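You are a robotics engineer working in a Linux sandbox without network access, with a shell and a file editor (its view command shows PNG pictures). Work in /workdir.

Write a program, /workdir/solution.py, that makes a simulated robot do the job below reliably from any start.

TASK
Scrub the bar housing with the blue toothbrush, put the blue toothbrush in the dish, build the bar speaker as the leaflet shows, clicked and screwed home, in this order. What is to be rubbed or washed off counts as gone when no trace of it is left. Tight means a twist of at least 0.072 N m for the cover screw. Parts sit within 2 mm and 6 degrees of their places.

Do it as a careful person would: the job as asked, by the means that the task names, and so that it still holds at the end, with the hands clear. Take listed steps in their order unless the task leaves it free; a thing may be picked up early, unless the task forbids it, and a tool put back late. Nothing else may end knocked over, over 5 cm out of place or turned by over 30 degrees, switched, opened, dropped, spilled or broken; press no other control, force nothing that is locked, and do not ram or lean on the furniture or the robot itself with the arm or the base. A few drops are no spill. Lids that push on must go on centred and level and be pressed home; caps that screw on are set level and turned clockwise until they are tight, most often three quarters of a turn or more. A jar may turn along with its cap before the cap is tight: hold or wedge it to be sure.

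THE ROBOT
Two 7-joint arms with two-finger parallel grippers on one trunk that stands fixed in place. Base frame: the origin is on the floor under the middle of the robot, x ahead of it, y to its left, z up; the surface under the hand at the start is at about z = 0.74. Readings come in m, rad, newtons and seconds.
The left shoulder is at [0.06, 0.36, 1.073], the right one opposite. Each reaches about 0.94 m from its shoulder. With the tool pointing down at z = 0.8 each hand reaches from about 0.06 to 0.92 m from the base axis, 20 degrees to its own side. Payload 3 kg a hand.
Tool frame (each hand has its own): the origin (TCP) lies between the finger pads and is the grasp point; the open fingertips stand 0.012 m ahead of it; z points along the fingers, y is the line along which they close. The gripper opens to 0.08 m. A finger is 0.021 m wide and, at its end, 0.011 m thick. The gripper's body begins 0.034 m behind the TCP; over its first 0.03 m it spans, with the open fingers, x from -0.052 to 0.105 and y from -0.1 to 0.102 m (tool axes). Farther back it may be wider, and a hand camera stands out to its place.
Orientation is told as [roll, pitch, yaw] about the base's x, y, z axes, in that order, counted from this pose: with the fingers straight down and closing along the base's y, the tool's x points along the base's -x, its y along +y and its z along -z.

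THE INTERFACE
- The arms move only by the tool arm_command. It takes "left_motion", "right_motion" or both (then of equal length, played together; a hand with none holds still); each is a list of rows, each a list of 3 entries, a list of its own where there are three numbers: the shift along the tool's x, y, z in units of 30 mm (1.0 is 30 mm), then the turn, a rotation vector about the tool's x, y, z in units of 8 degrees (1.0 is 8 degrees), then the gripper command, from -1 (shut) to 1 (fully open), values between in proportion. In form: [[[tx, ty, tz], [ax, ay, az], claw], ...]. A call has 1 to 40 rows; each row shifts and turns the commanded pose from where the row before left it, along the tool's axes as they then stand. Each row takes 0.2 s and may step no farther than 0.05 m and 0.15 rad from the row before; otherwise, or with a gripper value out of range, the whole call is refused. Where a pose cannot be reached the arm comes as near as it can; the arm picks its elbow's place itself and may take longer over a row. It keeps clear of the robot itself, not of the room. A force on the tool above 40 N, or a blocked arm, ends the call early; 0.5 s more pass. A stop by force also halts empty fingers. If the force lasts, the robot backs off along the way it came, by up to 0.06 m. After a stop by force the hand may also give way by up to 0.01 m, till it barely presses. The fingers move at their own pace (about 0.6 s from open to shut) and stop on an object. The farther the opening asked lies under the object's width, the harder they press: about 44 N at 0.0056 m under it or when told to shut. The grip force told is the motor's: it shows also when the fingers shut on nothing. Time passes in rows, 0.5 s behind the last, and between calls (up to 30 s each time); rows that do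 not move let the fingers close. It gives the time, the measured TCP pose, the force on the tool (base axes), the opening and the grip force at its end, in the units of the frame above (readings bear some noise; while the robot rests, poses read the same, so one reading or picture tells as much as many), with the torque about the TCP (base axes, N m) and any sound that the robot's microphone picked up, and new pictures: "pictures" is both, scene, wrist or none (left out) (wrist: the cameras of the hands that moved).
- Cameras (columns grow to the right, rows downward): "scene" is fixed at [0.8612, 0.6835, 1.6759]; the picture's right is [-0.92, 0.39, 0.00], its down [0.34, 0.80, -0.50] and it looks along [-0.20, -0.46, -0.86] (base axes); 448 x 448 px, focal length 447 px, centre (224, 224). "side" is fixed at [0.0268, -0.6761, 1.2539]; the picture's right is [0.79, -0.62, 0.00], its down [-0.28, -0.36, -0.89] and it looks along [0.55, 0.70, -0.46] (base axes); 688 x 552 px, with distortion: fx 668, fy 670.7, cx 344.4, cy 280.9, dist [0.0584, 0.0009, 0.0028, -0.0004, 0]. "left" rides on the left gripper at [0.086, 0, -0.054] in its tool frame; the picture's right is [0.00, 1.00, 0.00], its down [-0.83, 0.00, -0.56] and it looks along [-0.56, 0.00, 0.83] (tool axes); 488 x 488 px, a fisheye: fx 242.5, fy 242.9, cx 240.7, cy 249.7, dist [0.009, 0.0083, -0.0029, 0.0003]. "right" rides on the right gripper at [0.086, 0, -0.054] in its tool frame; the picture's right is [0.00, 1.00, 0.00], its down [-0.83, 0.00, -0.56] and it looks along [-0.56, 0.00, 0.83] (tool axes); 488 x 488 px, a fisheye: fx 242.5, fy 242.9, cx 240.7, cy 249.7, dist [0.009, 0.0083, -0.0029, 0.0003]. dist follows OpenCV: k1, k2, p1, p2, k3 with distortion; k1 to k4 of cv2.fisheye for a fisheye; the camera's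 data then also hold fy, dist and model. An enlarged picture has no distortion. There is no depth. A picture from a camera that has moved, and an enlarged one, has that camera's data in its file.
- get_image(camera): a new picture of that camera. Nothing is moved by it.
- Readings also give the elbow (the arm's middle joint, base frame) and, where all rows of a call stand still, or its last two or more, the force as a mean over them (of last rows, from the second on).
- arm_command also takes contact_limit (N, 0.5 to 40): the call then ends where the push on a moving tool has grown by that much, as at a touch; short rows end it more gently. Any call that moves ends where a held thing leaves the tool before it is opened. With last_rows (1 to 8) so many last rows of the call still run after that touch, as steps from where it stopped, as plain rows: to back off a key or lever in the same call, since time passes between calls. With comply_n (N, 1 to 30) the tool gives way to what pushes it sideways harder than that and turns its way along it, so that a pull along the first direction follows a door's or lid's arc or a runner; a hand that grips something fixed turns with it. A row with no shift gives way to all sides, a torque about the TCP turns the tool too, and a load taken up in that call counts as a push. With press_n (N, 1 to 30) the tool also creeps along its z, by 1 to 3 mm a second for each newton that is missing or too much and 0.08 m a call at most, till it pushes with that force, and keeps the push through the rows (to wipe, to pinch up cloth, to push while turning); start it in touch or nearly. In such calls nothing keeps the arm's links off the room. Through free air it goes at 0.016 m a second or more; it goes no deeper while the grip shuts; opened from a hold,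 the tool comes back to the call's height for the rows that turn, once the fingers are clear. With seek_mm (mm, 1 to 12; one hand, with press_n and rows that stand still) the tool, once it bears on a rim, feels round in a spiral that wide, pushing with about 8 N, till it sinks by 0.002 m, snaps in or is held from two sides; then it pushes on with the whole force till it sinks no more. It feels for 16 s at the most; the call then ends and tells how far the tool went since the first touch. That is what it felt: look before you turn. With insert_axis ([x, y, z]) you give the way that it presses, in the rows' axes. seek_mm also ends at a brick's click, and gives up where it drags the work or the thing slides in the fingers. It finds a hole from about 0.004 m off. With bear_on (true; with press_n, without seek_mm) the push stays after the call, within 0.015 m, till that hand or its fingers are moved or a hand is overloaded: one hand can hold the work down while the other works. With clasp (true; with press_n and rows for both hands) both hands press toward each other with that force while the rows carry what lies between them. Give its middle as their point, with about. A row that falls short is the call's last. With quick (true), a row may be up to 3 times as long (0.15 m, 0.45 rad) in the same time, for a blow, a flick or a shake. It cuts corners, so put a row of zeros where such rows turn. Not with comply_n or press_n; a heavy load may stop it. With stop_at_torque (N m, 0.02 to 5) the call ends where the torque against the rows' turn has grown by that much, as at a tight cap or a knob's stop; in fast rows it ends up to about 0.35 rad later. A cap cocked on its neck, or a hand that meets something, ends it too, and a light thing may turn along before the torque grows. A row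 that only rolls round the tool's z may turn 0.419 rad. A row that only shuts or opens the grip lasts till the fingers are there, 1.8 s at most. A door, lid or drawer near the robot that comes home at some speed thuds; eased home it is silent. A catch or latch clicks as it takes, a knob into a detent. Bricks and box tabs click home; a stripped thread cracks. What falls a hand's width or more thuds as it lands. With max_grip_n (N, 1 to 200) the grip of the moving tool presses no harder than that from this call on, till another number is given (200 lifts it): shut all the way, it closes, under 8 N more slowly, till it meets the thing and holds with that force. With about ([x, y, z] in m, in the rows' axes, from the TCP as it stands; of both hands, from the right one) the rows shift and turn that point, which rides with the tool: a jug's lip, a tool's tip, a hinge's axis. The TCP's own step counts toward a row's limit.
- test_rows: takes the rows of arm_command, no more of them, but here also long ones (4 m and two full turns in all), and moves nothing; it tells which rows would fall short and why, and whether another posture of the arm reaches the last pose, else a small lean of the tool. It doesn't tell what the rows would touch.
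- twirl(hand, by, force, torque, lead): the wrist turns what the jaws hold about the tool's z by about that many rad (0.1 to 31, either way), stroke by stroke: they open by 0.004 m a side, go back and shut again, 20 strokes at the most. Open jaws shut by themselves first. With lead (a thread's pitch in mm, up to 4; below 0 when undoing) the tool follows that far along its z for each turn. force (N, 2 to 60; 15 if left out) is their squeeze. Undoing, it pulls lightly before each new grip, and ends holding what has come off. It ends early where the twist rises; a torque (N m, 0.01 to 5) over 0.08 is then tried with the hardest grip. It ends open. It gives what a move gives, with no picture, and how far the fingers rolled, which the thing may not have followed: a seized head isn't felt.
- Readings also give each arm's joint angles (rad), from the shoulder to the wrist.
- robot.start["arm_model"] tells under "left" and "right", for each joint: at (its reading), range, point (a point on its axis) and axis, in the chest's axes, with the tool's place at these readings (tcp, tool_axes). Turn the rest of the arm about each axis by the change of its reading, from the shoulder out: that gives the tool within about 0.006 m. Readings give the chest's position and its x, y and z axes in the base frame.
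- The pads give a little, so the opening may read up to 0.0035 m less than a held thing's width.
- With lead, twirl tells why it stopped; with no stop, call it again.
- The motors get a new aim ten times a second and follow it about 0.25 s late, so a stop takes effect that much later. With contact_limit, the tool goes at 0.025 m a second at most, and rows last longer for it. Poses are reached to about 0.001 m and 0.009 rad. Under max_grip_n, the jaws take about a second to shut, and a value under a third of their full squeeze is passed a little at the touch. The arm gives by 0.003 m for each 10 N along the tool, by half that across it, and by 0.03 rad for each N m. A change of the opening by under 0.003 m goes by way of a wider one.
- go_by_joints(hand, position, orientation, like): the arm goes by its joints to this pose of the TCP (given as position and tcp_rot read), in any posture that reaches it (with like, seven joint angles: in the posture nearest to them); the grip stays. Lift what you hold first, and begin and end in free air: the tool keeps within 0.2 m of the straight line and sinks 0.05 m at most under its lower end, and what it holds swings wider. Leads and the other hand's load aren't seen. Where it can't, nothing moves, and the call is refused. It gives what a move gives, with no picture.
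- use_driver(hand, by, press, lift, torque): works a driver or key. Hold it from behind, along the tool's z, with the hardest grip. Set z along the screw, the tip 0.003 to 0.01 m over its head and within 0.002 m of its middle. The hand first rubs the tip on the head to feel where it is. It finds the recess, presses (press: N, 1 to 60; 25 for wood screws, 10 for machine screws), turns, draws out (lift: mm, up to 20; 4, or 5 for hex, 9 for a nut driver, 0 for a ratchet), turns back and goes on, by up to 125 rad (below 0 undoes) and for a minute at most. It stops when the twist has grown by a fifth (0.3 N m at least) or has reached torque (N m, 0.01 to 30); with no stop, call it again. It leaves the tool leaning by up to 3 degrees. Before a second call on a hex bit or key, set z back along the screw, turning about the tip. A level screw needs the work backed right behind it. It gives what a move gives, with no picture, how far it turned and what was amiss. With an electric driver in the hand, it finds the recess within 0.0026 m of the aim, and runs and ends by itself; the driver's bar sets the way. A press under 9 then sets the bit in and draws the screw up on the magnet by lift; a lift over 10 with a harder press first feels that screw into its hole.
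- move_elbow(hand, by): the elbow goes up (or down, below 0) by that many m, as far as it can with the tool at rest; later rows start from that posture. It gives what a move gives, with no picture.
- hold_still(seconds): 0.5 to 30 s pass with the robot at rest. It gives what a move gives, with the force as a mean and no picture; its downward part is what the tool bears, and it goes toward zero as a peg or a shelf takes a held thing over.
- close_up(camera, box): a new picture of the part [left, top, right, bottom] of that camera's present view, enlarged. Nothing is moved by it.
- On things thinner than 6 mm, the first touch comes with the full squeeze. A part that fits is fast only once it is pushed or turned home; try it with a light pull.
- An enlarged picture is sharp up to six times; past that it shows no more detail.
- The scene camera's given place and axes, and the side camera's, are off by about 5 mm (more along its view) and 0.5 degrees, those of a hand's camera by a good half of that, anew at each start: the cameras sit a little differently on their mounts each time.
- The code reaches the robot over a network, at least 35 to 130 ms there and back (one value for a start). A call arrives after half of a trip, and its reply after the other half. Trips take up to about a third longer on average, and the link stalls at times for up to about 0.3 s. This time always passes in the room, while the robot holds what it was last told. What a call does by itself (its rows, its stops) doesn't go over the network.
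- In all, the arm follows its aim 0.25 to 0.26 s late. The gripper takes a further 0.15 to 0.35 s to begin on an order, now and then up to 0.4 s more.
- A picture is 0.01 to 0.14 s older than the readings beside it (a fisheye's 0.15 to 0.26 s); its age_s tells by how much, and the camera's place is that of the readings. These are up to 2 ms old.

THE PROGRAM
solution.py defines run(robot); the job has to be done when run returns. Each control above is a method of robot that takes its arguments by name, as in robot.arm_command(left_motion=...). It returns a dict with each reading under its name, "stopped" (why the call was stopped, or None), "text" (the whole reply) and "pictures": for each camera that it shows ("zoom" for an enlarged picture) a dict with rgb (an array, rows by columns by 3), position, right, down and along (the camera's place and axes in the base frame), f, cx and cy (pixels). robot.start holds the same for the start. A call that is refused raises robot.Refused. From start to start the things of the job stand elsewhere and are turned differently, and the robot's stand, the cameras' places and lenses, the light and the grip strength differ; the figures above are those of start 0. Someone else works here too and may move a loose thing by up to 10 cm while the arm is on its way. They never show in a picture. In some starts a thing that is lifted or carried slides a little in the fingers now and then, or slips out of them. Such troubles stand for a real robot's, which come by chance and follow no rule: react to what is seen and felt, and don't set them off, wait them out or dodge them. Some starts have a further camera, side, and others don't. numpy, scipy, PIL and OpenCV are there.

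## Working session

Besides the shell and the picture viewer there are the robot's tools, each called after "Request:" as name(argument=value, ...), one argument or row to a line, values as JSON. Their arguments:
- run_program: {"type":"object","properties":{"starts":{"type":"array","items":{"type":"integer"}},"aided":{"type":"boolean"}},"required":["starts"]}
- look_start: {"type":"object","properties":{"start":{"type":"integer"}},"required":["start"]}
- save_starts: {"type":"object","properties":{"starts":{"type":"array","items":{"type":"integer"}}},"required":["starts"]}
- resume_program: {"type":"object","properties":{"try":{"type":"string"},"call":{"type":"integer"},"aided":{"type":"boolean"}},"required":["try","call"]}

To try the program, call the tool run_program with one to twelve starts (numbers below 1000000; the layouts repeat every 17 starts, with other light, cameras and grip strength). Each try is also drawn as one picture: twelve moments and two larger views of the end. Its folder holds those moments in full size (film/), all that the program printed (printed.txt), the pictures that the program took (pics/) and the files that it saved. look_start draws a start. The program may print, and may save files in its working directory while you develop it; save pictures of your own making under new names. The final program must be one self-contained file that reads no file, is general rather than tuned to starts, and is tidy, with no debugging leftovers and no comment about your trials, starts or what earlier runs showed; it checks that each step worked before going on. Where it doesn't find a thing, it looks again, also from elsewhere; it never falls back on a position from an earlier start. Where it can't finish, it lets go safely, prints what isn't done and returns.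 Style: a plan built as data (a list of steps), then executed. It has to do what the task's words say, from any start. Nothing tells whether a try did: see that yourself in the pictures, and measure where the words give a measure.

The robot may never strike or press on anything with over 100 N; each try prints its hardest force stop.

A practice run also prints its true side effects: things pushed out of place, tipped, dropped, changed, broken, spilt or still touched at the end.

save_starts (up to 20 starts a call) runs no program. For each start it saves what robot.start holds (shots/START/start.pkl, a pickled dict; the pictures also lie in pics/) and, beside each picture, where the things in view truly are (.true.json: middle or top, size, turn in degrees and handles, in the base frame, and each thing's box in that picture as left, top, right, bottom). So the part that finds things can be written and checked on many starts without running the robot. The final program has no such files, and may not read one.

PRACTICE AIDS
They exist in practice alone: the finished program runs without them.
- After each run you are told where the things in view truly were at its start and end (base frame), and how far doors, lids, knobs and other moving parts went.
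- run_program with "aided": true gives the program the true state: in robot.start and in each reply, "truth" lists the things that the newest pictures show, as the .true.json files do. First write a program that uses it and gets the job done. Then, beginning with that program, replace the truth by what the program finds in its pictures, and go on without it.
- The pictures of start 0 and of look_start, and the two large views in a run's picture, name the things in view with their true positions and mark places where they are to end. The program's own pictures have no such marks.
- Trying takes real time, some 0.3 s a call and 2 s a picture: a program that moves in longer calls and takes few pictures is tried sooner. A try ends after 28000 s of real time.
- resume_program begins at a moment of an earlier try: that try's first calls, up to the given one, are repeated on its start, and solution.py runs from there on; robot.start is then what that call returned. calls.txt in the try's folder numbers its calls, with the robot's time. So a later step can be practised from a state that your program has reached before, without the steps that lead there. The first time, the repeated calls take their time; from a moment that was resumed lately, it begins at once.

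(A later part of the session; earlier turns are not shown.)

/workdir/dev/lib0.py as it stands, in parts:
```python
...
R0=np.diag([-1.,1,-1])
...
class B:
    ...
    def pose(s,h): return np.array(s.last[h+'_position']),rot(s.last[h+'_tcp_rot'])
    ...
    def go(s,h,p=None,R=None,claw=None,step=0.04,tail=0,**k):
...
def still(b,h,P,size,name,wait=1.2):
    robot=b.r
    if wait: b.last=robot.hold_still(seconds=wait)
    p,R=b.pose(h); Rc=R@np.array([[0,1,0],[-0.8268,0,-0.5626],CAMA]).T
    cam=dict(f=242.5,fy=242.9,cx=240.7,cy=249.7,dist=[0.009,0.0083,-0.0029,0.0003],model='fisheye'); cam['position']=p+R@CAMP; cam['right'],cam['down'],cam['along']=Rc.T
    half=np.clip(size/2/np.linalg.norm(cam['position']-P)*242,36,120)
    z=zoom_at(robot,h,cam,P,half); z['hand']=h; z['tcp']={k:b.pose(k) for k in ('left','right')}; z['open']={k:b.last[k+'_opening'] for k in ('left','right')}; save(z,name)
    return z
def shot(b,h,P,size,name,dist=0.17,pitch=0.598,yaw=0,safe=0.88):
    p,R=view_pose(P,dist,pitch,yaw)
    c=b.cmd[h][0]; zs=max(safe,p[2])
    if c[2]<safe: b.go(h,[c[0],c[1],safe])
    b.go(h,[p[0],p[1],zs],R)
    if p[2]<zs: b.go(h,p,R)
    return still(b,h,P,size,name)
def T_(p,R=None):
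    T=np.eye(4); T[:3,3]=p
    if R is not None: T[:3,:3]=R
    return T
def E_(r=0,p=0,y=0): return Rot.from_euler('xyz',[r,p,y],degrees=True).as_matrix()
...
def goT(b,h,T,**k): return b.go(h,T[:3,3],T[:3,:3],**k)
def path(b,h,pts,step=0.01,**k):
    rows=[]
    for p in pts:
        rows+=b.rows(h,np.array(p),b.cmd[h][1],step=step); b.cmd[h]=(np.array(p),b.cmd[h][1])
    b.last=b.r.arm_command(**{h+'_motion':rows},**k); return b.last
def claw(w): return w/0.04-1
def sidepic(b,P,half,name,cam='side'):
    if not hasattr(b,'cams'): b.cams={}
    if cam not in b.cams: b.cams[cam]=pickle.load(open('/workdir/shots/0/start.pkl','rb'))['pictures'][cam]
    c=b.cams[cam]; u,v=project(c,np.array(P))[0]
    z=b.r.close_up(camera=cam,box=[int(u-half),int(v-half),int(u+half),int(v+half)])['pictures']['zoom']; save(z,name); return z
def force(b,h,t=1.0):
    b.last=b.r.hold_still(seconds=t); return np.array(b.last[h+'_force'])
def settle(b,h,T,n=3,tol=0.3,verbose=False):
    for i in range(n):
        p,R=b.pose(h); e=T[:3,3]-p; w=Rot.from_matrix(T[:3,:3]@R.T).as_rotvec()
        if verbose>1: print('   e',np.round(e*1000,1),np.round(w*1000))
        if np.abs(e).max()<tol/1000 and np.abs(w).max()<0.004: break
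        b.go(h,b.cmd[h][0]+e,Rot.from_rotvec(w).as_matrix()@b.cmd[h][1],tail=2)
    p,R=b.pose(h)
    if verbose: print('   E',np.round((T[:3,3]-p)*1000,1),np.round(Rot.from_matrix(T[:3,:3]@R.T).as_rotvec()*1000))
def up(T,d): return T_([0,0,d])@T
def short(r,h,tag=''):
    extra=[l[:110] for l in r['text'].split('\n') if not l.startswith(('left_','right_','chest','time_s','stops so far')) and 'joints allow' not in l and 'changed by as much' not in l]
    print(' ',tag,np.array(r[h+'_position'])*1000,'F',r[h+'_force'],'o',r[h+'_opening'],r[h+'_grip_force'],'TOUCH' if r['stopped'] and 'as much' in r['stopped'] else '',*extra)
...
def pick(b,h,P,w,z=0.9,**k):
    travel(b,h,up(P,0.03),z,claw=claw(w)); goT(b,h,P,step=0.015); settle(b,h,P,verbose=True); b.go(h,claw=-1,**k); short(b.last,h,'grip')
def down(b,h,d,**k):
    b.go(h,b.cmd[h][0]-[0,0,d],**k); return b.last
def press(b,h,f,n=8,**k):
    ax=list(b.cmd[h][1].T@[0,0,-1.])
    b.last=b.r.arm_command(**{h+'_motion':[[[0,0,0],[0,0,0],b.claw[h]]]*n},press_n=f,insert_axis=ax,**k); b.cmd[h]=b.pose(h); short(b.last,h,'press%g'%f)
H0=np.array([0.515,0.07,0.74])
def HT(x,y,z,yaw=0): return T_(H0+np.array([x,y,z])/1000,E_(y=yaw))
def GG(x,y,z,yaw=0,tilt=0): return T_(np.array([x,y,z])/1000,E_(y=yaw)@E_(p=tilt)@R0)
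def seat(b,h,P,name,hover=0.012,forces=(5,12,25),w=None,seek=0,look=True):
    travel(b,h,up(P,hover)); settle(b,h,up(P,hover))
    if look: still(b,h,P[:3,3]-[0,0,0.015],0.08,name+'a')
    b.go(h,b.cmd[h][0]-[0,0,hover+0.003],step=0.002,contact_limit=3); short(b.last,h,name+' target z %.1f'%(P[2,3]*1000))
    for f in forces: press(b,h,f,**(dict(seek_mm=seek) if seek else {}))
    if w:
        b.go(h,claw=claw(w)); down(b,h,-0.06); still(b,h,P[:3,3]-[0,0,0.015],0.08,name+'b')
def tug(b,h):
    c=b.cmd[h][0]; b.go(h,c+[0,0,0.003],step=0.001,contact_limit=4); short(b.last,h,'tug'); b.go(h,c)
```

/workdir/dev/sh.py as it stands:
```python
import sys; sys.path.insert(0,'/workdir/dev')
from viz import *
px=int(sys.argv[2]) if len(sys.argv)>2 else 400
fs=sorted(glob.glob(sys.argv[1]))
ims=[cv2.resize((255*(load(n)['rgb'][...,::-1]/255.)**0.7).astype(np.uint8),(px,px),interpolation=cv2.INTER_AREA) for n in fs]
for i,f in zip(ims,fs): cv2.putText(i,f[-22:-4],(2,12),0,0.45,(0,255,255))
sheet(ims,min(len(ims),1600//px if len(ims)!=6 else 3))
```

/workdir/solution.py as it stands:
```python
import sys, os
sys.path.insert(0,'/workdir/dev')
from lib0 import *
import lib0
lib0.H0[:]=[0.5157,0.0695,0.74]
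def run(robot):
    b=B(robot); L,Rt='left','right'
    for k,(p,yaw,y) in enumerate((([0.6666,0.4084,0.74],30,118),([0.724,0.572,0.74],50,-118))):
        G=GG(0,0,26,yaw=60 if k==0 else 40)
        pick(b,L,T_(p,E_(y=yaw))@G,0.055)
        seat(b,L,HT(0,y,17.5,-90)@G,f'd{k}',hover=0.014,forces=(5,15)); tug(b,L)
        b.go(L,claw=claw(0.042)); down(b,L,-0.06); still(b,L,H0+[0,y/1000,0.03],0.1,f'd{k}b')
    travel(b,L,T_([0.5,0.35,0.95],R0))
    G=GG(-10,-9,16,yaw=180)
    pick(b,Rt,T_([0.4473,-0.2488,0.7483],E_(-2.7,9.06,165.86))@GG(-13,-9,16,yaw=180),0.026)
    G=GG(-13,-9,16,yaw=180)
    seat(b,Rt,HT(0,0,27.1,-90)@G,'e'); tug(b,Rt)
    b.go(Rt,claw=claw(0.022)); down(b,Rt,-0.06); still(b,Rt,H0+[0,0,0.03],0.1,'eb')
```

Request:
resume_program(
  try="020_start0",
  call=65,
)

```text
start 0: the program ran to its end; ended at 193 s after 77 calls; force stops 0; side effects: none; picture: runs/021_start0/film.png
truly, at the start (base frame, m): blue toothbrush middle [0.76, 0.229, 0.758], turned -90.0 degrees; bar housing middle [0.515, 0.07, 0.764], turned -90.0 degrees; bar dish top [0.775, -0.015, 0.744], turned -90.0 degrees; bar cover middle [0.659, 0.106, 0.754], turned -90.0 degrees; driver gasket middle [0.484, 0.463, 0.752], turned -92.0 degrees; bar driver middle [0.666, 0.408, 0.753], turned 30.0 degrees; bass tube middle [0.628, 0.512, 0.755], turned -124.0 degrees; driver gasket middle [0.48, 0.369, 0.752], turned -90.0 degrees; bar driver middle [0.724, 0.572, 0.753], turned 50.0 degrees; bass tube middle [0.783, 0.385, 0.755], turned 30.0 degrees; bar battery middle [0.553, -0.242, 0.749], turned -18.0 degrees; main board middle [0.446, -0.249, 0.754], turned 166.0 degrees; driver clamp middle [0.423, 0.151, 0.751], turned -94.0 degrees; rubber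 foot middle [0.526, -0.362, 0.747], turned -3.0 degrees; driver clamp middle [0.887, 0.376, 0.751], turned -130.0 degrees; rubber foot middle [0.481, -0.375, 0.747], turned -113.0 degrees
truly, at the end (base frame, m): blue toothbrush middle [0.76, 0.229, 0.758], turned -90.0 degrees; bar housing middle [0.515, 0.07, 0.764], turned -90.0 degrees; bar dish top [0.775, -0.015, 0.744], turned -90.0 degrees; bar cover middle [0.659, 0.106, 0.754], turned -90.0 degrees; driver gasket middle [0.516, -0.049, 0.755], turned -92.0 degrees; bar driver middle [0.666, 0.408, 0.753], turned 31.0 degrees; bass tube middle [0.628, 0.512, 0.755], turned -124.0 degrees; driver gasket middle [0.514, 0.188, 0.755], turned -89.0 degrees; bar driver middle [0.724, 0.572, 0.753], turned 50.0 degrees; bass tube middle [0.783, 0.385, 0.755], turned 30.0 degrees; bar battery middle [0.515, 0.126, 0.762], turned -90.0 degrees; main board middle [0.517, 0.07, 0.779], turned -90.0 degrees; driver clamp middle [0.423, 0.151, 0.751], turned -94.0 degrees; rubber foot middle [0.526, -0.362, 0.747], turned -3.0 degrees; driver clamp middle [0.887, 0.376, 0.751], turned -130.0 degrees; rubber foot middle [0.481, -0.375, 0.747], turned -113.0 degrees
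   E [14.  45.7  0.3] [  -2.   -3. -316.]
  grip [652.6 362.7 765.7] F [-0.3, 0.1, 1.0] o 0.0 33.6 
  d0 target z 783.5 [654.7 362.1 782.1] F [-0.1, -0.7, -0.5] o 0.0 33.2 
  press5 [654.7 362.4 765.5] F [0.4, 0.4, 0.8] o 0.0 33.5 
  press15 [654.8 362.4 752.1] F [-4.8, 2.7, 16.0] o 0.0 33.6 
  tug [654.8 362.3 752.2] F [0.9, -1.4, 1.9] o 0.0 33.3 TOUCH
   E [ 73.9 202.5  -0.3] [ -11.   10. -317.]
  grip [650.4 369.6 766.1] F [0.0, -0.5, 0.4] o 0.0 33.8 
  d1 target z 783.5 [657.6 360.  779. ] F [0.7, -0.6, -0.2] o 0.0 34.2 
  press5 [657.7 360.5 762.7] F [-1.1, -0.7, -0.5] o 0.0 34.4 
  press15 [658.1 360.6 752.4] F [-4.3, 2.7, 16.2] o 0.0 34.5 
  tug [658.  360.6 752.5] F [-0.2, -0.1, 0.9] o 0.0 34.1 TOUCH
   E [ 0.5 -0.2 -0.5] [ 1. -4. -3.]
  grip [ 458.8 -243.1  766.9] F [0.0, 0.1, -0.5] o 0.0143 43.6 
  e target z 783.1 [507.8  82.7 789.9] F [-0.3, -0.4, 0.1] o 0.0143 43.7 TOUCH
  press5 [508.   83.  789.9] F [-0.6, -0.6, 4.7] o 0.0143 44.4 
  press12 [508.4  83.7 790. ] F [0.4, -1.4, 12.7] o 0.0143 44.2 
  press25 [508.6  84.1 789.7] F [-3.7, -5.0, 23.9] o 0.0143 44.3 
  tug [507.6  83.6 789.8] F [0.0, -0.3, 1.2] o 0.0143 43.9 TOUCH
```

```bash
cd /workdir/runs/021_start0; python3 ../../dev/sh.py '*.pkl'
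```

```text
(no output)
```

View /tmp/a.png

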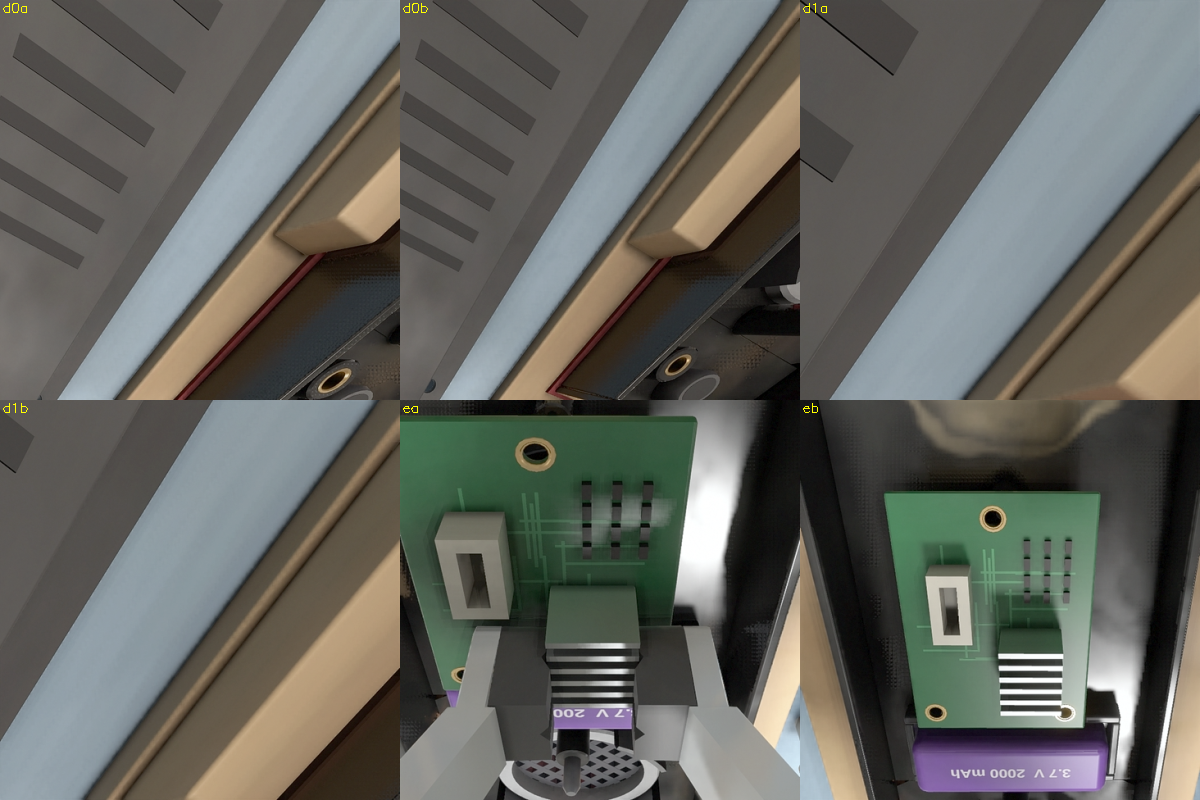

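```bash
cd /workdir; cat >> dev/lib0.py <<'E'
def yaw_of(R):
    y=np.degrees(np.arctan2(-R[0,1],R[1,1])); return (y+225)%360-225
def travel(b,h,T,z=0.9,**k):
    c,R=b.cmd[h]
    if c[2]<z: b.go(h,[c[0],c[1],z])
    y0,y1=yaw_of(R),yaw_of(T[:3,:3]); e=np.array([T[0,3],T[1,3],max(z,T[2,3])])
    if abs(y1-y0)>150: b.go(h,(b.cmd[h][0]+e)/2,E_(y=(y0+y1)/2)@R0)
    b.go(h,e,T[:3,:3],**k)
    assert np.linalg.norm(b.pose(h)[0]-e)<0.01, b.last['text']
    if T[2,3]<z: goT(b,h,T)
E
sed -i "s/'e'); tug/'e',forces=(12,25),seek=3); tug/" solution.py
```

```text
(no output)
```

Request:
resume_program(
  try="020_start0",
  call=65,
)

```text
start 0: the program ran to its end; ended at 216 s after 77 calls; force stops 0; side effects: none; picture: runs/022_start0/film.png
truly, at the start (base frame, m): blue toothbrush middle [0.76, 0.229, 0.758], turned -90.0 degrees; bar housing middle [0.515, 0.07, 0.764], turned -90.0 degrees; bar dish top [0.775, -0.015, 0.744], turned -90.0 degrees; bar cover middle [0.659, 0.106, 0.754], turned -90.0 degrees; driver gasket middle [0.484, 0.463, 0.752], turned -92.0 degrees; bar driver middle [0.666, 0.408, 0.753], turned 30.0 degrees; bass tube middle [0.628, 0.512, 0.755], turned -124.0 degrees; driver gasket middle [0.48, 0.369, 0.752], turned -90.0 degrees; bar driver middle [0.724, 0.572, 0.753], turned 50.0 degrees; bass tube middle [0.783, 0.385, 0.755], turned 30.0 degrees; bar battery middle [0.553, -0.242, 0.749], turned -18.0 degrees; main board middle [0.446, -0.249, 0.754], turned 166.0 degrees; driver clamp middle [0.423, 0.151, 0.751], turned -94.0 degrees; rubber foot middle [0.526, -0.362, 0.747], turned -3.0 degrees; driver clamp middle [0.887, 0.376, 0.751], turned -130.0 degrees; rubber foot middle [0.481, -0.375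, 0.747], turned -113.0 degrees
truly, at the end (base frame, m): blue toothbrush middle [0.76, 0.229, 0.758], turned -90.0 degrees; bar housing middle [0.514, 0.071, 0.764], turned -90.0 degrees; bar dish top [0.775, -0.015, 0.744], turned -90.0 degrees; bar cover middle [0.659, 0.106, 0.754], turned -90.0 degrees; driver gasket middle [0.515, -0.047, 0.755], turned -92.0 degrees; bar driver middle [0.514, 0.19, 0.771], turned -90.0 degrees; bass tube middle [0.628, 0.512, 0.755], turned -124.0 degrees; driver gasket middle [0.513, 0.19, 0.755], turned -89.0 degrees; bar driver middle [0.514, -0.046, 0.771], turned -89.0 degrees; bass tube middle [0.783, 0.385, 0.755], turned 30.0 degrees; bar battery middle [0.514, 0.128, 0.762], turned -90.0 degrees; main board middle [0.513, 0.072, 0.773], turned -90.0 degrees; driver clamp middle [0.423, 0.151, 0.751], turned -94.0 degrees; rubber foot middle [0.526, -0.362, 0.747], turned -3.0 degrees; driver clamp middle [0.887, 0.376, 0.751], turned -130.0 degrees; rubber foot middle [0.481, -0.375, 0.747], turned -113.0 degrees
   E [ 0.6  0.6 -0.1] [ 5.  2. -0.]
  grip [666.2 407.9 766.4] F [-1.1, -0.9, 1.3] o 0.0346 44.4 
  d0 target z 783.5 [515.1 187.7 784.5] F [0.7, 0.0, 0.7] o 0.0346 44.3 TOUCH
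  press5 [515.3 187.6 784.4] F [-0.9, -0.5, 6.4] o 0.0346 44.1 
  press15 [515.4 187.5 784.2] F [-3.8, 1.7, 12.9] o 0.0346 43.5 
  tug [515.2 187.8 784.3] F [0.2, -0.2, 0.4] o 0.0346 43.5 TOUCH
   E [-0.7 -0.9  0.6] [ 3. -0.  5.]
  grip [724.3 572.3 766.2] F [0.1, 0.2, 2.0] o 0.0347 43.8 
  d1 target z 783.5 [515.1 -47.9 786.6] F [0.0, 0.3, -1.8] o 0.0348 43.8 TOUCH
  press5 [515.8 -47.5 784.2] F [-1.4, 0.8, 4.0] o 0.0348 43.2 
  press15 [516.  -47.7 784.1] F [-2.2, 1.4, 10.7] o 0.0348 44.7 
  tug [516.2 -47.8 784.2] F [0.8, 0.1, -0.1] o 0.0348 44.2 TOUCH
   E [ 0.5 -0.2 -0.1] [ 1.  1. -8.]
  grip [ 458.6 -243.1  766.7] F [-0.6, 0.8, -0.4] o 0.0149 43.9 
  e target z 783.1 [505.2  83.2 783.6] F [-0.1, 1.4, 0.0] o 0.0149 43.7 TOUCH
  press12 [504.   81.  783.5] F [0.1, 1.5, 0.4] o 0.0149 44.1  the right tool went since the first touch: [-0.001, -0.0018, 0.0] stopped in row 8 (right hand): it sank and bears again, or is held from two sides; the commanded pose is now t
  press25 [504.4  84.5 783.3] F [-0.8, 0.0, 1.5] o 0.0149 44.1  the right tool went since the first touch: [0.0001, 0.0035, -0.0001] stopped in row 8 (right hand): it sank and bears again, or is held from two sides; the commanded pose is now t
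  tug [504.7  85.  786. ] F [0.0, -0.9, -0.5] o 0.0149 44.6
```

```bash
cd /workdir/runs/022_start0; python3 ../../dev/sh.py '*.pkl'
```

```text
(no output)
```

View /tmp/a.png

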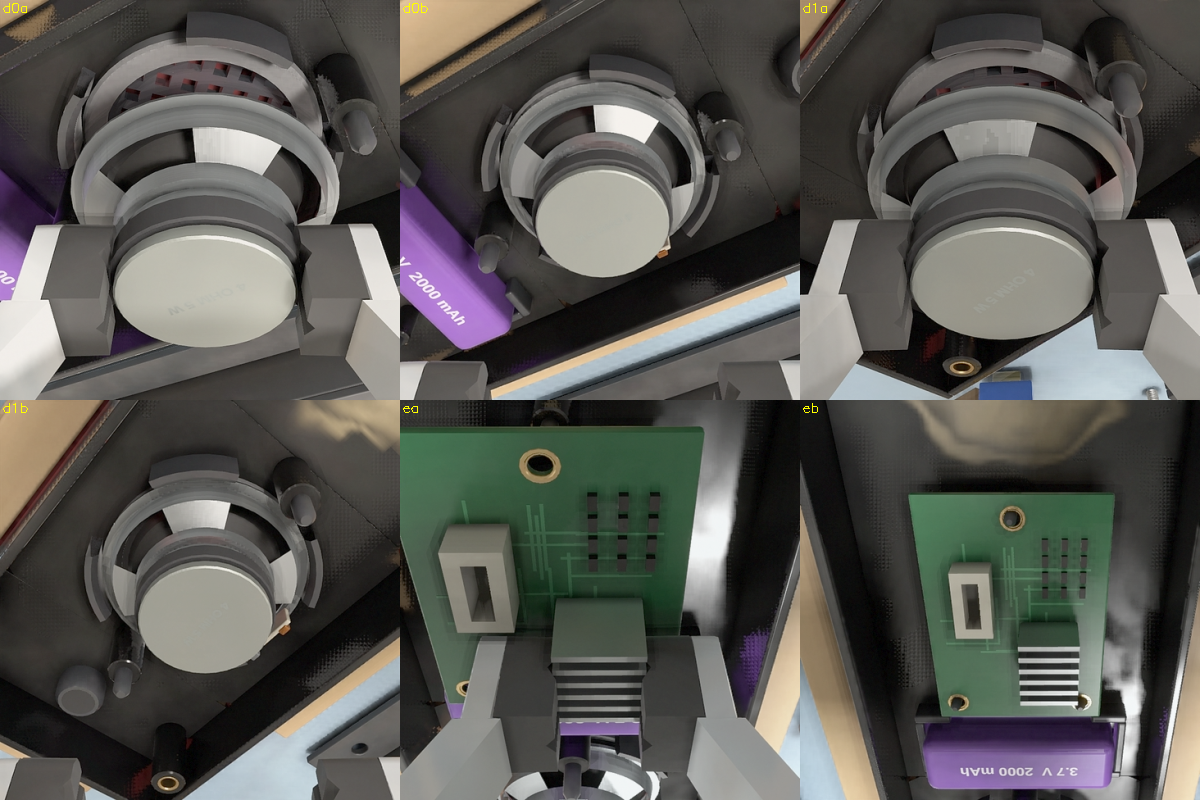

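```bash
cd /workdir; cat >> dev/lib0.py <<'E'
def true(b,name,cam='scene'):
    t=b.r.get_image(camera=cam)['truth']
    t=t['things'] if isinstance(t,dict) else t
    return [x for x in t if x['name']==name]
def house(b):
    t=true(b,'bar housing')
    if t: H0[:2]=t[0]['centre'][:2]
    print('H',H0)
E
cat > solution.py <<'E'
import sys, os
sys.path.insert(0,'/workdir/dev')
from lib0 import *
def run(robot):
    b=B(robot); L,Rt='left','right'
    b.claw[Rt]=claw(0.03)
    G=GG(0,0,21,yaw=0)
    pick(b,Rt,T_([0.6141,-0.1599,0.74],E_(y=46.7))@G,0.024)
    house(b)
    seat(b,Rt,HT(11,-8,27.1+7.4-6,-90)@G,'a',forces=(5,10,20,30)); tug(b,Rt)
    b.go(Rt,claw=claw(0.017)); down(b,Rt,-0.06); still(b,Rt,H0+[0,0,0.03],0.1,'ab')
    travel(b,Rt,T_([0.45,-0.25,1.0],R0))
    for k,(p,yaw,y) in enumerate((([0.4235,0.1509,0.74],-93.4,118),([0.887,0.376,0.74],-130,-118))):
        G=GG(0,0,22,tilt=0 if k==0 else -15)
        pick(b,L,T_(p,E_(y=yaw))@G,0.03)
        house(b)
        seat(b,L,HT(0,y,30.3,-90)@G,f'c{k}',hover=0.015,forces=(5,10,20,30)); tug(b,L)
        b.go(L,claw=claw(0.024)); down(b,L,-0.06); still(b,L,H0+[0,y/1000,0.03],0.12,f'c{k}b')
    for k,(p,y) in enumerate((([0.6284,0.5121,0.74],181),([0.783,0.385,0.74],-181))):
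        G=GG(0,0,30)
        pick(b,L,T_(p,E_(y=-90))@G,0.04)
        house(b)
        seat(b,L,HT(0,y,12.5,-90)@G,f't{k}',hover=0.014,forces=(5,10,20,30)); tug(b,L)
        b.go(L,claw=claw(0.028)); down(b,L,-0.06); still(b,L,H0+[0,y/1000,0.03],0.12,f't{k}b')
E
```

```text
(no output)
```

Request:
resume_program(
  try="022_start0",
  call=142,
  aided=true,
)

```text
start 0: the program crashed; ended at 305 s after 56 calls; force stops 3, the hardest at 49 N; side effects: bar tools power was pushed out of place; picture: runs/023_start0/film.png
truly, at the start (base frame, m): blue toothbrush middle [0.76, 0.229, 0.758], turned -90.0 degrees; bar housing middle [0.515, 0.07, 0.764], turned -90.0 degrees; bar dish top [0.775, -0.015, 0.744], turned -90.0 degrees; bar cover middle [0.659, 0.106, 0.754], turned -90.0 degrees; driver gasket middle [0.484, 0.463, 0.752], turned -92.0 degrees; bar driver middle [0.666, 0.408, 0.753], turned 30.0 degrees; bass tube middle [0.628, 0.512, 0.755], turned -124.0 degrees; driver gasket middle [0.48, 0.369, 0.752], turned -90.0 degrees; bar driver middle [0.724, 0.572, 0.753], turned 50.0 degrees; bass tube middle [0.783, 0.385, 0.755], turned 30.0 degrees; bar battery middle [0.553, -0.242, 0.749], turned -18.0 degrees; main board middle [0.446, -0.249, 0.754], turned 166.0 degrees; driver clamp middle [0.423, 0.151, 0.751], turned -94.0 degrees; rubber foot middle [0.526, -0.362, 0.747], turned -3.0 degrees; driver clamp middle [0.887, 0.376, 0.751], turned -130.0 degrees; rubber foot middle [0.481, -0.375, 0.747], turned -113.0 degrees
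truly, at the end (base frame, m): blue toothbrush middle [0.76, 0.229, 0.758], turned -90.0 degrees; bar housing middle [0.515, 0.071, 0.764], turned -90.0 degrees; bar dish top [0.775, -0.015, 0.744], turned -90.0 degrees; bar cover middle [0.659, 0.106, 0.754], turned -90.0 degrees; driver gasket middle [0.514, -0.047, 0.755], turned -94.0 degrees; bar driver middle [0.516, 0.189, 0.771], turned -90.0 degrees; bass tube middle [0.628, 0.512, 0.755], turned -124.0 degrees; driver gasket middle [0.516, 0.189, 0.755], turned -90.0 degrees; bar driver middle [0.514, -0.047, 0.771], turned -90.0 degrees; bass tube middle [0.783, 0.385, 0.755], turned 30.0 degrees; bar battery middle [0.515, 0.127, 0.762], turned -90.0 degrees; main board middle [0.515, 0.071, 0.773], turned -90.0 degrees; driver clamp middle [0.516, 0.189, 0.783], turned -90.0 degrees; rubber foot middle [0.526, -0.362, 0.747], turned -3.0 degrees; driver clamp middle [0.887, 0.376, 0.751], turned -130.0 degrees; rubber foot middle [0.481, -0.375, 0.747], turned -113.0 degrees
7 
  press10 [526.8  63.5 787. ] F [-4.0, -3.3, 11.2] o 0.0 34.0 
  press20 [527.   63.5 786.9] F [-6.4, -4.0, 18.8] o 0.0 33.9 
  press30 [527.1  63.6 786.7] F [-7.6, -7.1, 29.4] o 0.0 34.4 
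  tug [527.1  63.1 787. ] F [0.9, 0.4, 1.4] o 0.0 34.0 TOUCH
   E [ 0.6 -0.6 -0.3] [-7.  2. -8.]
  grip [425.5 150.1 762.2] F [-0.7, 0.1, 4.2] o 0.0145 44.0 
H [0.514 0.071 0.74 ]
  c0 target z 792.3 [514.3 188.8 799.2] F [-0.2, 0.3, -0.8] o 0.0149 43.9 TOUCH
  press5 [515.1 188.6 795.9] F [-1.8, 0.1, 3.6] o 0.0149 44.1 
  press10 [515.2 188.6 795.9] F [-3.9, 1.4, 9.4] o 0.0149 44.5 
  press20 [515.4 188.6 795.8] F [-7.2, 2.6, 20.2] o 0.0149 43.3 
  press30 [515.6 188.5 795.8] F [-9.9, 3.2, 28.0] o 0.0149 43.3 
  tug [515.8 188.7 795.9] F [-0.9, 0.1, 2.1] o 0.0149 44.1 TOUCH
Traceback (most recent call last):
  File "solution.py", line 15, in run
    pick(b,L,T_(p,E_(y=yaw))@G,0.03)
    ~~~~^^^^^^^^^^^^^^^^^^^^^^^^^^^^
  File "/workdir/dev/lib0.py", line 124, in pick
    travel(b,h,up(P,0.03),z,claw=claw(w)); goT(b,h,P,step=0.015); settle(b,h,P,verbose=True); b.go(h,claw=-1,**k); short(b.last,h,'grip')
    ~~~~~~^^^^^^^^^^^^^^^^^^^^^^^^^^^^^^^
  File "/workdir/dev/lib0.py", line 150, in travel
    assert np.linalg.norm(b.pose(h)[0]-e)<0.01, b.last['text']
           ^^^^^^^^^^^^^^^^^^^^^^^^^^^^^^^^^^^
AssertionError: time_s: 305.2
left_position: [0.8359, 0.3531, 0.8997]
left_tcp_rot: [-0.007, -0.227, -2.175]
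left_force: [0.3, -0.6, 0.1]
left_torque: [-0.01, -0.04, 0.0]
left_opening: 0.0298
left_grip_force: 0.1
left_joint angles: [-0.01, 1.311, -0.129, 0.374, 0.3, 1.607, -2.241]
left_elbow: [0.3871, 0.3734, 1.075]
left hand out of reach, approached as far as the arm can: row 10 (row 10: the arm is stretched; short by 0.016 m and 0.035 rad)
right_position: [0.4519, -0.2513, 1.001]
right_tcp_rot: [-0.003, 0.0, -0.002]
right_force: [-0.8, -0.2, 0.7]
right_torque: [0.03, -0.03, 0.01]
right_opening: 0.0168
right_grip_force: 0.1
right_joint angles: [1.068, -0.463, -0.794, 2.602, -0.415, 0.918, 0.592]
right_elbow: [0.0686, -0.466, 1.3816]
left joints allow a turn about the tool's z of: [1.396, -4.363]
chest position: [-0.0001, -0.0003, 1.073]
chest axes: [[1.0, 0.0001, 0.0002], [-0.0001, 1.0, 0.0002], [-0.0002, -0.0002, 1.0]]
stops so far: 3, the hardest at 49 N
```

```bash
cd /workdir/runs/023_start0; python3 ../../dev/sh.py '*.pkl' 320; head -14 printed.txt
```

```text
STOP stopped in row 2 (right hand): the force on the tool passed its limit at 49 N (the readings are from after the stop); the commanded pose is now the measured one
STOP stopped in row 2 (right hand): the force on the tool passed its limit at 43 N (the readings are from after the stop); the commanded pose is now the measured one
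   E [ -3.8  -0.1 -11. ] [ 7. 55. 13.]
  grip [ 617.5 -158.9  773. ] F [-0.7, -0.2, 1.3] o 0.0 33.8 
H [0.515 0.071 0.74 ]
  a target z 789.5 [526.5  63.5 787.1] F [0.1, -0.2, 0.5] o 0.0 34.2 TOUCH
  press5 [526.6  63.4 787.1] F [-1.6, -1.8, 4.5] o 0.0 33.7 
  press10 [526.8  63.5 787. ] F [-4.0, -3.3, 11.2] o 0.0 34.0 
  press20 [527.   63.5 786.9] F [-6.4, -4.0, 18.8] o 0.0 33.9 
  press30 [527.1  63.6 786.7] F [-7.6, -7.1, 29.4] o 0.0 34.4 
  tug [527.1  63.1 787. ] F [0.9, 0.4, 1.4] o 0.0 34.0 TOUCH
   E [ 0.6 -0.6 -0.3] [-7.  2. -8.]
  grip [425.5 150.1 762.2] F [-0.7, 0.1, 4.2] o 0.0145 44.0 
H [0.514 0.071 0.74 ]
```

View /tmp/a.png

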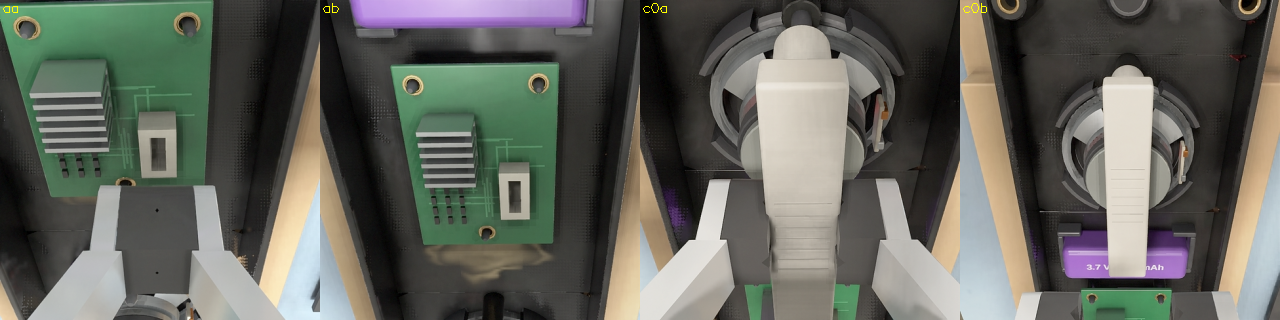

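```bash
cd /workdir; cat >> dev/lib0.py <<'E'
class Spy:
    def __init__(s,r): s.r=r; s.start=r.start; s.Refused=r.Refused
    def __getattr__(s,n):
        def f(**k):
            x=getattr(s.r,n)(**k)
            for l in x['text'].split('\n'):
                if any(w in l for w in ('sound','click','heard','thud','crack')): print('   SOUND',l[:200])
            return x
        return f
def unload(b,h):
    F=force(b,h,0.5); b.cmd[h]=b.pose(h); b.go(h,b.cmd[h][0]+F*[0.00015,0.00015,0.0003]); b.cmd[h]=b.pose(h); short(b.last,h,'unload from %s'%F)
def tug(b,h):
    unload(b,h); c=b.cmd[h][0]; b.go(h,c+[0,0,0.005],step=0.001,contact_limit=4); short(b.last,h,'tug'); b.go(h,c,step=0.002,contact_limit=4); short(b.last,h,'back')
E
cat > solution.py <<'E'
import sys, os
sys.path.insert(0,'/workdir/dev')
from lib0 import *
def run(robot):
    b=B(Spy(robot)); L,Rt='left','right'
    b.claw[Rt]=claw(0.03)
    G=GG(0,0,21,yaw=-90)
    pick(b,Rt,T_([0.6141,-0.1599,0.74],E_(y=46.7))@G,0.034)
    house(b)
    seat(b,Rt,HT(11,-8,27.1+7.4-6,90)@G,'a',forces=(5,10,20,30)); tug(b,Rt)
    b.go(Rt,claw=claw(0.027)); down(b,Rt,-0.06); still(b,Rt,H0+[0,0,0.03],0.1,'ab')
    travel(b,Rt,T_([0.45,-0.25,1.0],R0))
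    for k,(p,yaw,y) in enumerate((([0.4235,0.1509,0.74],-93.4,118),([0.887,0.376,0.74],-130,-118))):
        G=GG(0,0,24,tilt=0) if k==0 else GG(0,0,24,yaw=180,tilt=-20)
        pick(b,L,T_(p,E_(y=yaw))@G,0.03,z=0.85)
        house(b)
        seat(b,L,HT(0,y,30.3,-90 if k==0 else 90)@G,f'c{k}',hover=0.015,forces=(5,10,20,30)); tug(b,L)
        b.go(L,claw=claw(0.024)); down(b,L,-0.06); still(b,L,H0+[0,y/1000,0.03],0.12,f'c{k}b')
    for k,(p,y) in enumerate((([0.6284,0.5121,0.74],181),([0.783,0.385,0.74],-181))):
        G=GG(0,0,30)
        pick(b,L,T_(p,E_(y=-90))@G,0.04)
        house(b)
        seat(b,L,HT(0,y,12.5,-90)@G,f't{k}',hover=0.014,forces=(5,10,20,30)); tug(b,L)
        b.go(L,claw=claw(0.028)); down(b,L,-0.06); still(b,L,H0+[0,y/1000,0.03],0.12,f't{k}b')
E
```

```text
(no output)
```

Request:
resume_program(
  try="022_start0",
  call=142,
  aided=true,
)

```text
start 0: the program ran to its end; ended at 440 s after 150 calls; force stops 0; side effects: none; picture: runs/024_start0/film.png
truly, at the start (base frame, m): blue toothbrush middle [0.76, 0.229, 0.758], turned -90.0 degrees; bar housing middle [0.515, 0.07, 0.764], turned -90.0 degrees; bar dish top [0.775, -0.015, 0.744], turned -90.0 degrees; bar cover middle [0.659, 0.106, 0.754], turned -90.0 degrees; driver gasket middle [0.484, 0.463, 0.752], turned -92.0 degrees; bar driver middle [0.666, 0.408, 0.753], turned 30.0 degrees; bass tube middle [0.628, 0.512, 0.755], turned -124.0 degrees; driver gasket middle [0.48, 0.369, 0.752], turned -90.0 degrees; bar driver middle [0.724, 0.572, 0.753], turned 50.0 degrees; bass tube middle [0.783, 0.385, 0.755], turned 30.0 degrees; bar battery middle [0.553, -0.242, 0.749], turned -18.0 degrees; main board middle [0.446, -0.249, 0.754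], turned 166.0 degrees; driver clamp middle [0.423, 0.151, 0.751], turned -94.0 degrees; rubber foot middle [0.526, -0.362, 0.747], turned -3.0 degrees; driver clamp middle [0.887, 0.376, 0.751], turned -130.0 degrees; rubber foot middle [0.481, -0.375, 0.747], turned -113.0 degrees
truly, at the end (base frame, m): blue toothbrush middle [0.76, 0.229, 0.758], turned -90.0 degrees; bar housing middle [0.514, 0.069, 0.764], turned -90.0 degrees; bar dish top [0.775, -0.015, 0.744], turned -90.0 degrees; bar cover middle [0.659, 0.106, 0.754], turned -90.0 degrees; driver gasket middle [0.514, -0.049, 0.755], turned -93.0 degrees; bar driver middle [0.514, 0.188, 0.771], turned -89.0 degrees; bass tube middle [0.513, 0.25, 0.768], turned -123.0 degrees; driver gasket middle [0.514, 0.188, 0.755], turned -89.0 degrees; bar driver middle [0.514, -0.048, 0.771], turned -90.0 degrees; bass tube middle [0.513, -0.111, 0.768], turned 30.0 degrees; bar battery middle [0.514, 0.126, 0.762], turned -90.0 degrees; main board middle [0.513, 0.069, 0.773], turned -90.0 degrees; driver clamp middle [0.514, 0.187, 0.782], turned -90.0 degrees; rubber foot middle [0.526, -0.362, 0.747], turned -3.0 degrees; driver clamp middle [0.514, -0.048, 0.783], turned 90.0 degrees; rubber foot middle [0.481, -0.375, 0.747], turned -113.0 degrees
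0.0148 43.8 TOUCH
  press5 [515.4 188.6 795.8] F [-1.8, 0.8, 4.2] o 0.0148 44.1 
  press10 [515.5 188.5 795.8] F [-3.3, 1.2, 10.4] o 0.0148 43.5 
  press20 [515.7 188.5 795.7] F [-6.0, 1.0, 20.9] o 0.0148 44.0 
  press30 [516.2 188.4 795.8] F [-10.0, 4.5, 31.1] o 0.0148 44.1 
  unload from [-8.7  2.5 29.6] [516.2 188.5 795.9] F [0.4, -0.2, 8.4] o 0.0148 44.0 
  tug [514.3 188.7 798. ] F [1.3, 0.9, -1.5] o 0.0148 44.5 
  back [514.4 188.6 795.9] F [-0.6, -0.4, 0.3] o 0.0148 44.1 TOUCH
   E [-0.3 -0.1 -0.7] [-1. -1. -5.]
  grip [887.3 376.1 764.7] F [0.1, 0.1, 0.4] o 0.0149 44.5 
H [0.515 0.071 0.74 ]
  c1 target z 794.3 [515.4 -47.7 798.7] F [0.6, 0.4, 0.7] o 0.0148 44.0 TOUCH
  press5 [515.5 -47.8 798.5] F [-1.7, 0.6, 6.8] o 0.0148 43.8 
  press10 [515.6 -47.9 798.5] F [-1.9, 1.9, 8.3] o 0.0148 44.0 
  press20 [515.8 -48.  798.3] F [0.3, -0.8, 10.0] o 0.0148 43.6 
  press30 [515.9 -48.  798.3] F [-8.5, 4.4, 30.9] o 0.0148 43.9 
  unload from [-6.8  3.3 31.3] [515.9 -47.9 798.6] F [0.0, -0.4, 13.0] o 0.0148 44.1 
  tug [514.4 -47.4 798.9] F [1.3, -0.9, 0.6] o 0.0148 43.6 
  back [514.2 -47.3 798.8] F [0.3, 0.3, 0.9] o 0.0148 43.4 TOUCH
   E [-0.7 -0.1 -0.7] [-0.  4. -4.]
  grip [629.1 512.2 770.7] F [1.1, -0.6, 0.1] o 0.0217 43.7 
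H [0.514 0.071 0.74 ]
  t0 target z 782.5 [513.7 251.7 790.5] F [0.1, 0.4, 0.1] o 0.0216 44.0 TOUCH
  press5 [513.6 251.2 783.9] F [-0.9, 1.4, 6.7] o 0.0216 44.3 
  press10 [513.8 251.1 783.8] F [-2.8, 1.3, 10.1] o 0.0216 44.2 
  press20 [513.9 251.1 783.8] F [-2.4, 1.6, 21.0] o 0.0216 44.1 
  press30 [514.1 251.1 783.8] F [-6.3, 2.2, 30.1] o 0.0216 44.2 
  unload from [-5.9  2.2 29.8] [513.4 251.5 783.8] F [-0.8, 1.0, 8.4] o 0.0216 44.4 
  tug [512.7 251.6 783.7] F [1.4, 0.1, 0.3] o 0.0216 44.5 TOUCH
  back [512.8 251.4 783.7] F [1.3, 2.3, 0.9] o 0.0216 44.0 
   E [-0.2 -1.1  0.9] [-2.  2.  0.]
  grip [783.2 386.  769.2] F [0.4, -0.1, 0.2] o 0.022 44.0 
H [0.514 0.07  0.74 ]
  t1 target z 782.5 [ 513.9 -110.9  789.5] F [0.5, -0.4, 0.7] o 0.022 43.8 TOUCH
  press5 [ 514.2 -111.1  782.4] F [-0.9, 2.6, 5.4] o 0.022 43.8 
  press10 [ 514.4 -111.2  782.4] F [-2.8, 4.8, 11.1] o 0.022 43.7 
  press20 [ 514.6 -111.5  782.4] F [-3.2, 5.7, 17.3] o 0.022 44.0 
  press30 [ 514.9 -111.9  782.1] F [-6.8, 10.8, 30.1] o 0.022 44.0 
  unload from [-7.7 11.1 30.3] [ 514.5 -111.7  782.1] F [0.1, 1.5, 12.7] o 0.022 44.0 
  tug [ 514.1 -111.3  782.4] F [2.1, -1.9, 1.9] o 0.022 44.2 
  back [ 513.3 -110.5  782.4] F [1.7, -2.1, 1.0] o 0.022 44.3 TOUCH
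```

```bash
cd /workdir/runs/024_start0; python3 ../../dev/sh.py '*.pkl' 320; head -34 printed.txt
```

```text
   E [ 0.  -0.2  0.2] [0. 0. 7.]
  grip [ 614.1 -159.8  760.7] F [0.3, 0.3, -0.3] o 0.0205 43.6 
H [0.515 0.071 0.74 ]
  a target z 789.5 [526.4  63.1 794.2] F [-0.7, -0.4, -0.7] o 0.0205 43.8 TOUCH
  press5 [527.2  63.7 793. ] F [0.1, -0.9, 5.3] o 0.0205 43.9 
   SOUND heard: snap
  press10 [526.9  64.1 789.2] F [-3.0, -1.6, 11.6] o 0.0205 44.0  heard: snap
  press20 [527.2  64.2 789. ] F [-6.0, -4.3, 20.0] o 0.0205 44.0 
  press30 [527.3  64.3 788.8] F [-8.9, -7.4, 29.8] o 0.0205 44.0 
  unload from [-8.7 -7.7 29.7] [527.1  63.9 789.1] F [0.2, 1.2, 10.7] o 0.0205 43.6 
  tug [526.4  62.9 789.2] F [1.1, 1.3, 2.9] o 0.0205 44.2 
  back [526.2  62.6 789.3] F [1.1, 1.8, 2.0] o 0.0205 43.6 TOUCH
   E [ 0.7 -0.9  0.5] [-5.  0. -4.]
  grip [425.9 149.4 765. ] F [-0.2, -0.9, 0.4] o 0.0148 44.2 
H [0.515 0.07  0.74 ]
  c0 target z 794.3 [515.2 187.6 803.5] F [-0.5, 0.9, 0.1] o 0.0148 43.8 TOUCH
  press5 [515.4 188.6 795.8] F [-1.8, 0.8, 4.2] o 0.0148 44.1 
  press10 [515.5 188.5 795.8] F [-3.3, 1.2, 10.4] o 0.0148 43.5 
  press20 [515.7 188.5 795.7] F [-6.0, 1.0, 20.9] o 0.0148 44.0 
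  press30 [516.2 188.4 795.8] F [-10.0, 4.5, 31.1] o 0.0148 44.1 
  unload from [-8.7  2.5 29.6] [516.2 188.5 795.9] F [0.4, -0.2, 8.4] o 0.0148 44.0 
  tug [514.3 188.7 798. ] F [1.3, 0.9, -1.5] o 0.0148 44.5 
  back [514.4 188.6 795.9] F [-0.6, -0.4, 0.3] o 0.0148 44.1 TOUCH
   E [-0.3 -0.1 -0.7] [-1. -1. -5.]
  grip [887.3 376.1 764.7] F [0.1, 0.1, 0.4] o 0.0149 44.5 
H [0.515 0.071 0.74 ]
  c1 target z 794.3 [515.4 -47.7 798.7] F [0.6, 0.4, 0.7] o 0.0148 44.0 TOUCH
  press5 [515.5 -47.8 798.5] F [-1.7, 0.6, 6.8] o 0.0148 43.8 
  press10 [515.6 -47.9 798.5] F [-1.9, 1.9, 8.3] o 0.0148 44.0 
  press20 [515.8 -48.  798.3] F [0.3, -0.8, 10.0] o 0.0148 43.6 
  press30 [515.9 -48.  798.3] F [-8.5, 4.4, 30.9] o 0.0148 43.9 
  unload from [-6.8  3.3 31.3] [515.9 -47.9 798.6] F [0.0, -0.4, 13.0] o 0.0148 44.1 
  tug [514.4 -47.4 798.9] F [1.3, -0.9, 0.6] o 0.0148 43.6 
  back [514.2 -47.3 798.8] F [0.3, 0.3, 0.9] o 0.0148 43.4 TOUCH
```

View /tmp/a.png

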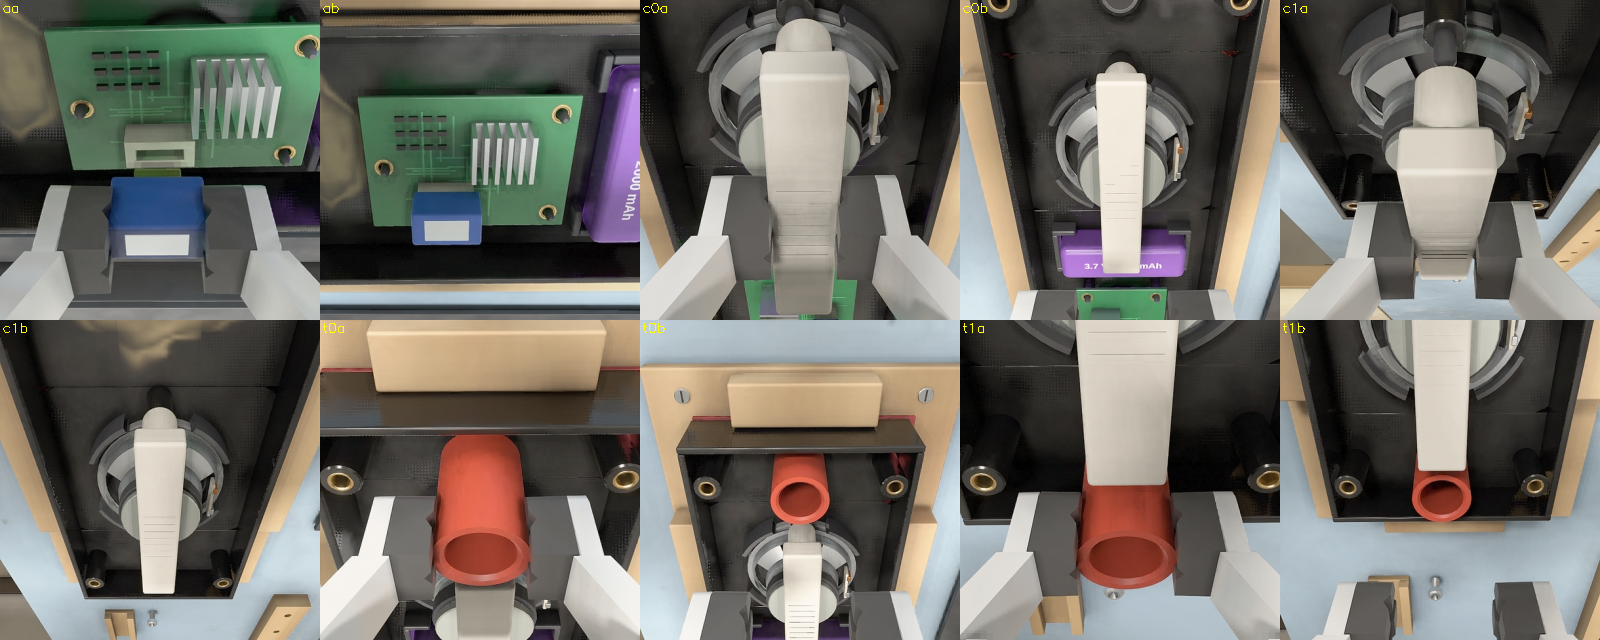

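```bash
cd /workdir
cat > solution.py <<'E'
import sys, os
sys.path.insert(0,'/workdir/dev')
from lib0 import *
def run(robot):
    b=B(Spy(robot)); L,Rt='left','right'
    G=GG(0,0,24)
    pick(b,L,T_([0.6595,0.106,0.74],E_(y=-90))@G,0.075)
    down(b,L,-0.1); print(force(b,L),b.last['left_torque'])
    house(b); H0[:2]=[0.5138,0.0692]
    P=HT(0,0,35.8,-90)@G
    travel(b,L,up(P,0.012)); settle(b,L,up(P,0.01),verbose=True)
    sidepic(b,[0.515,0.07,0.78],170,'v0')
    b.go(L,b.cmd[L][0]-[0,0,0.013],step=0.002,contact_limit=3); short(b.last,L,'target z %.1f'%(P[2,3]*1000))
    for f in (5,10,20,30): press(b,L,f)
    unload(b,L); tug(b,L)
    b.go(L,claw=claw(0.07)); down(b,L,-0.08)
    sidepic(b,[0.515,0.07,0.78],170,'v1')
    travel(b,L,T_([0.5,0.4,0.95],R0))
    shot(b,Rt,H0+[0,-0.181,0.045],0.1,'v2',pitch=0.2,dist=0.2)
    shot(b,Rt,H0+[0,0.181,0.045],0.1,'v3',pitch=0.0,dist=0.2,yaw=0.5)
E
```

```text
(no output)
```

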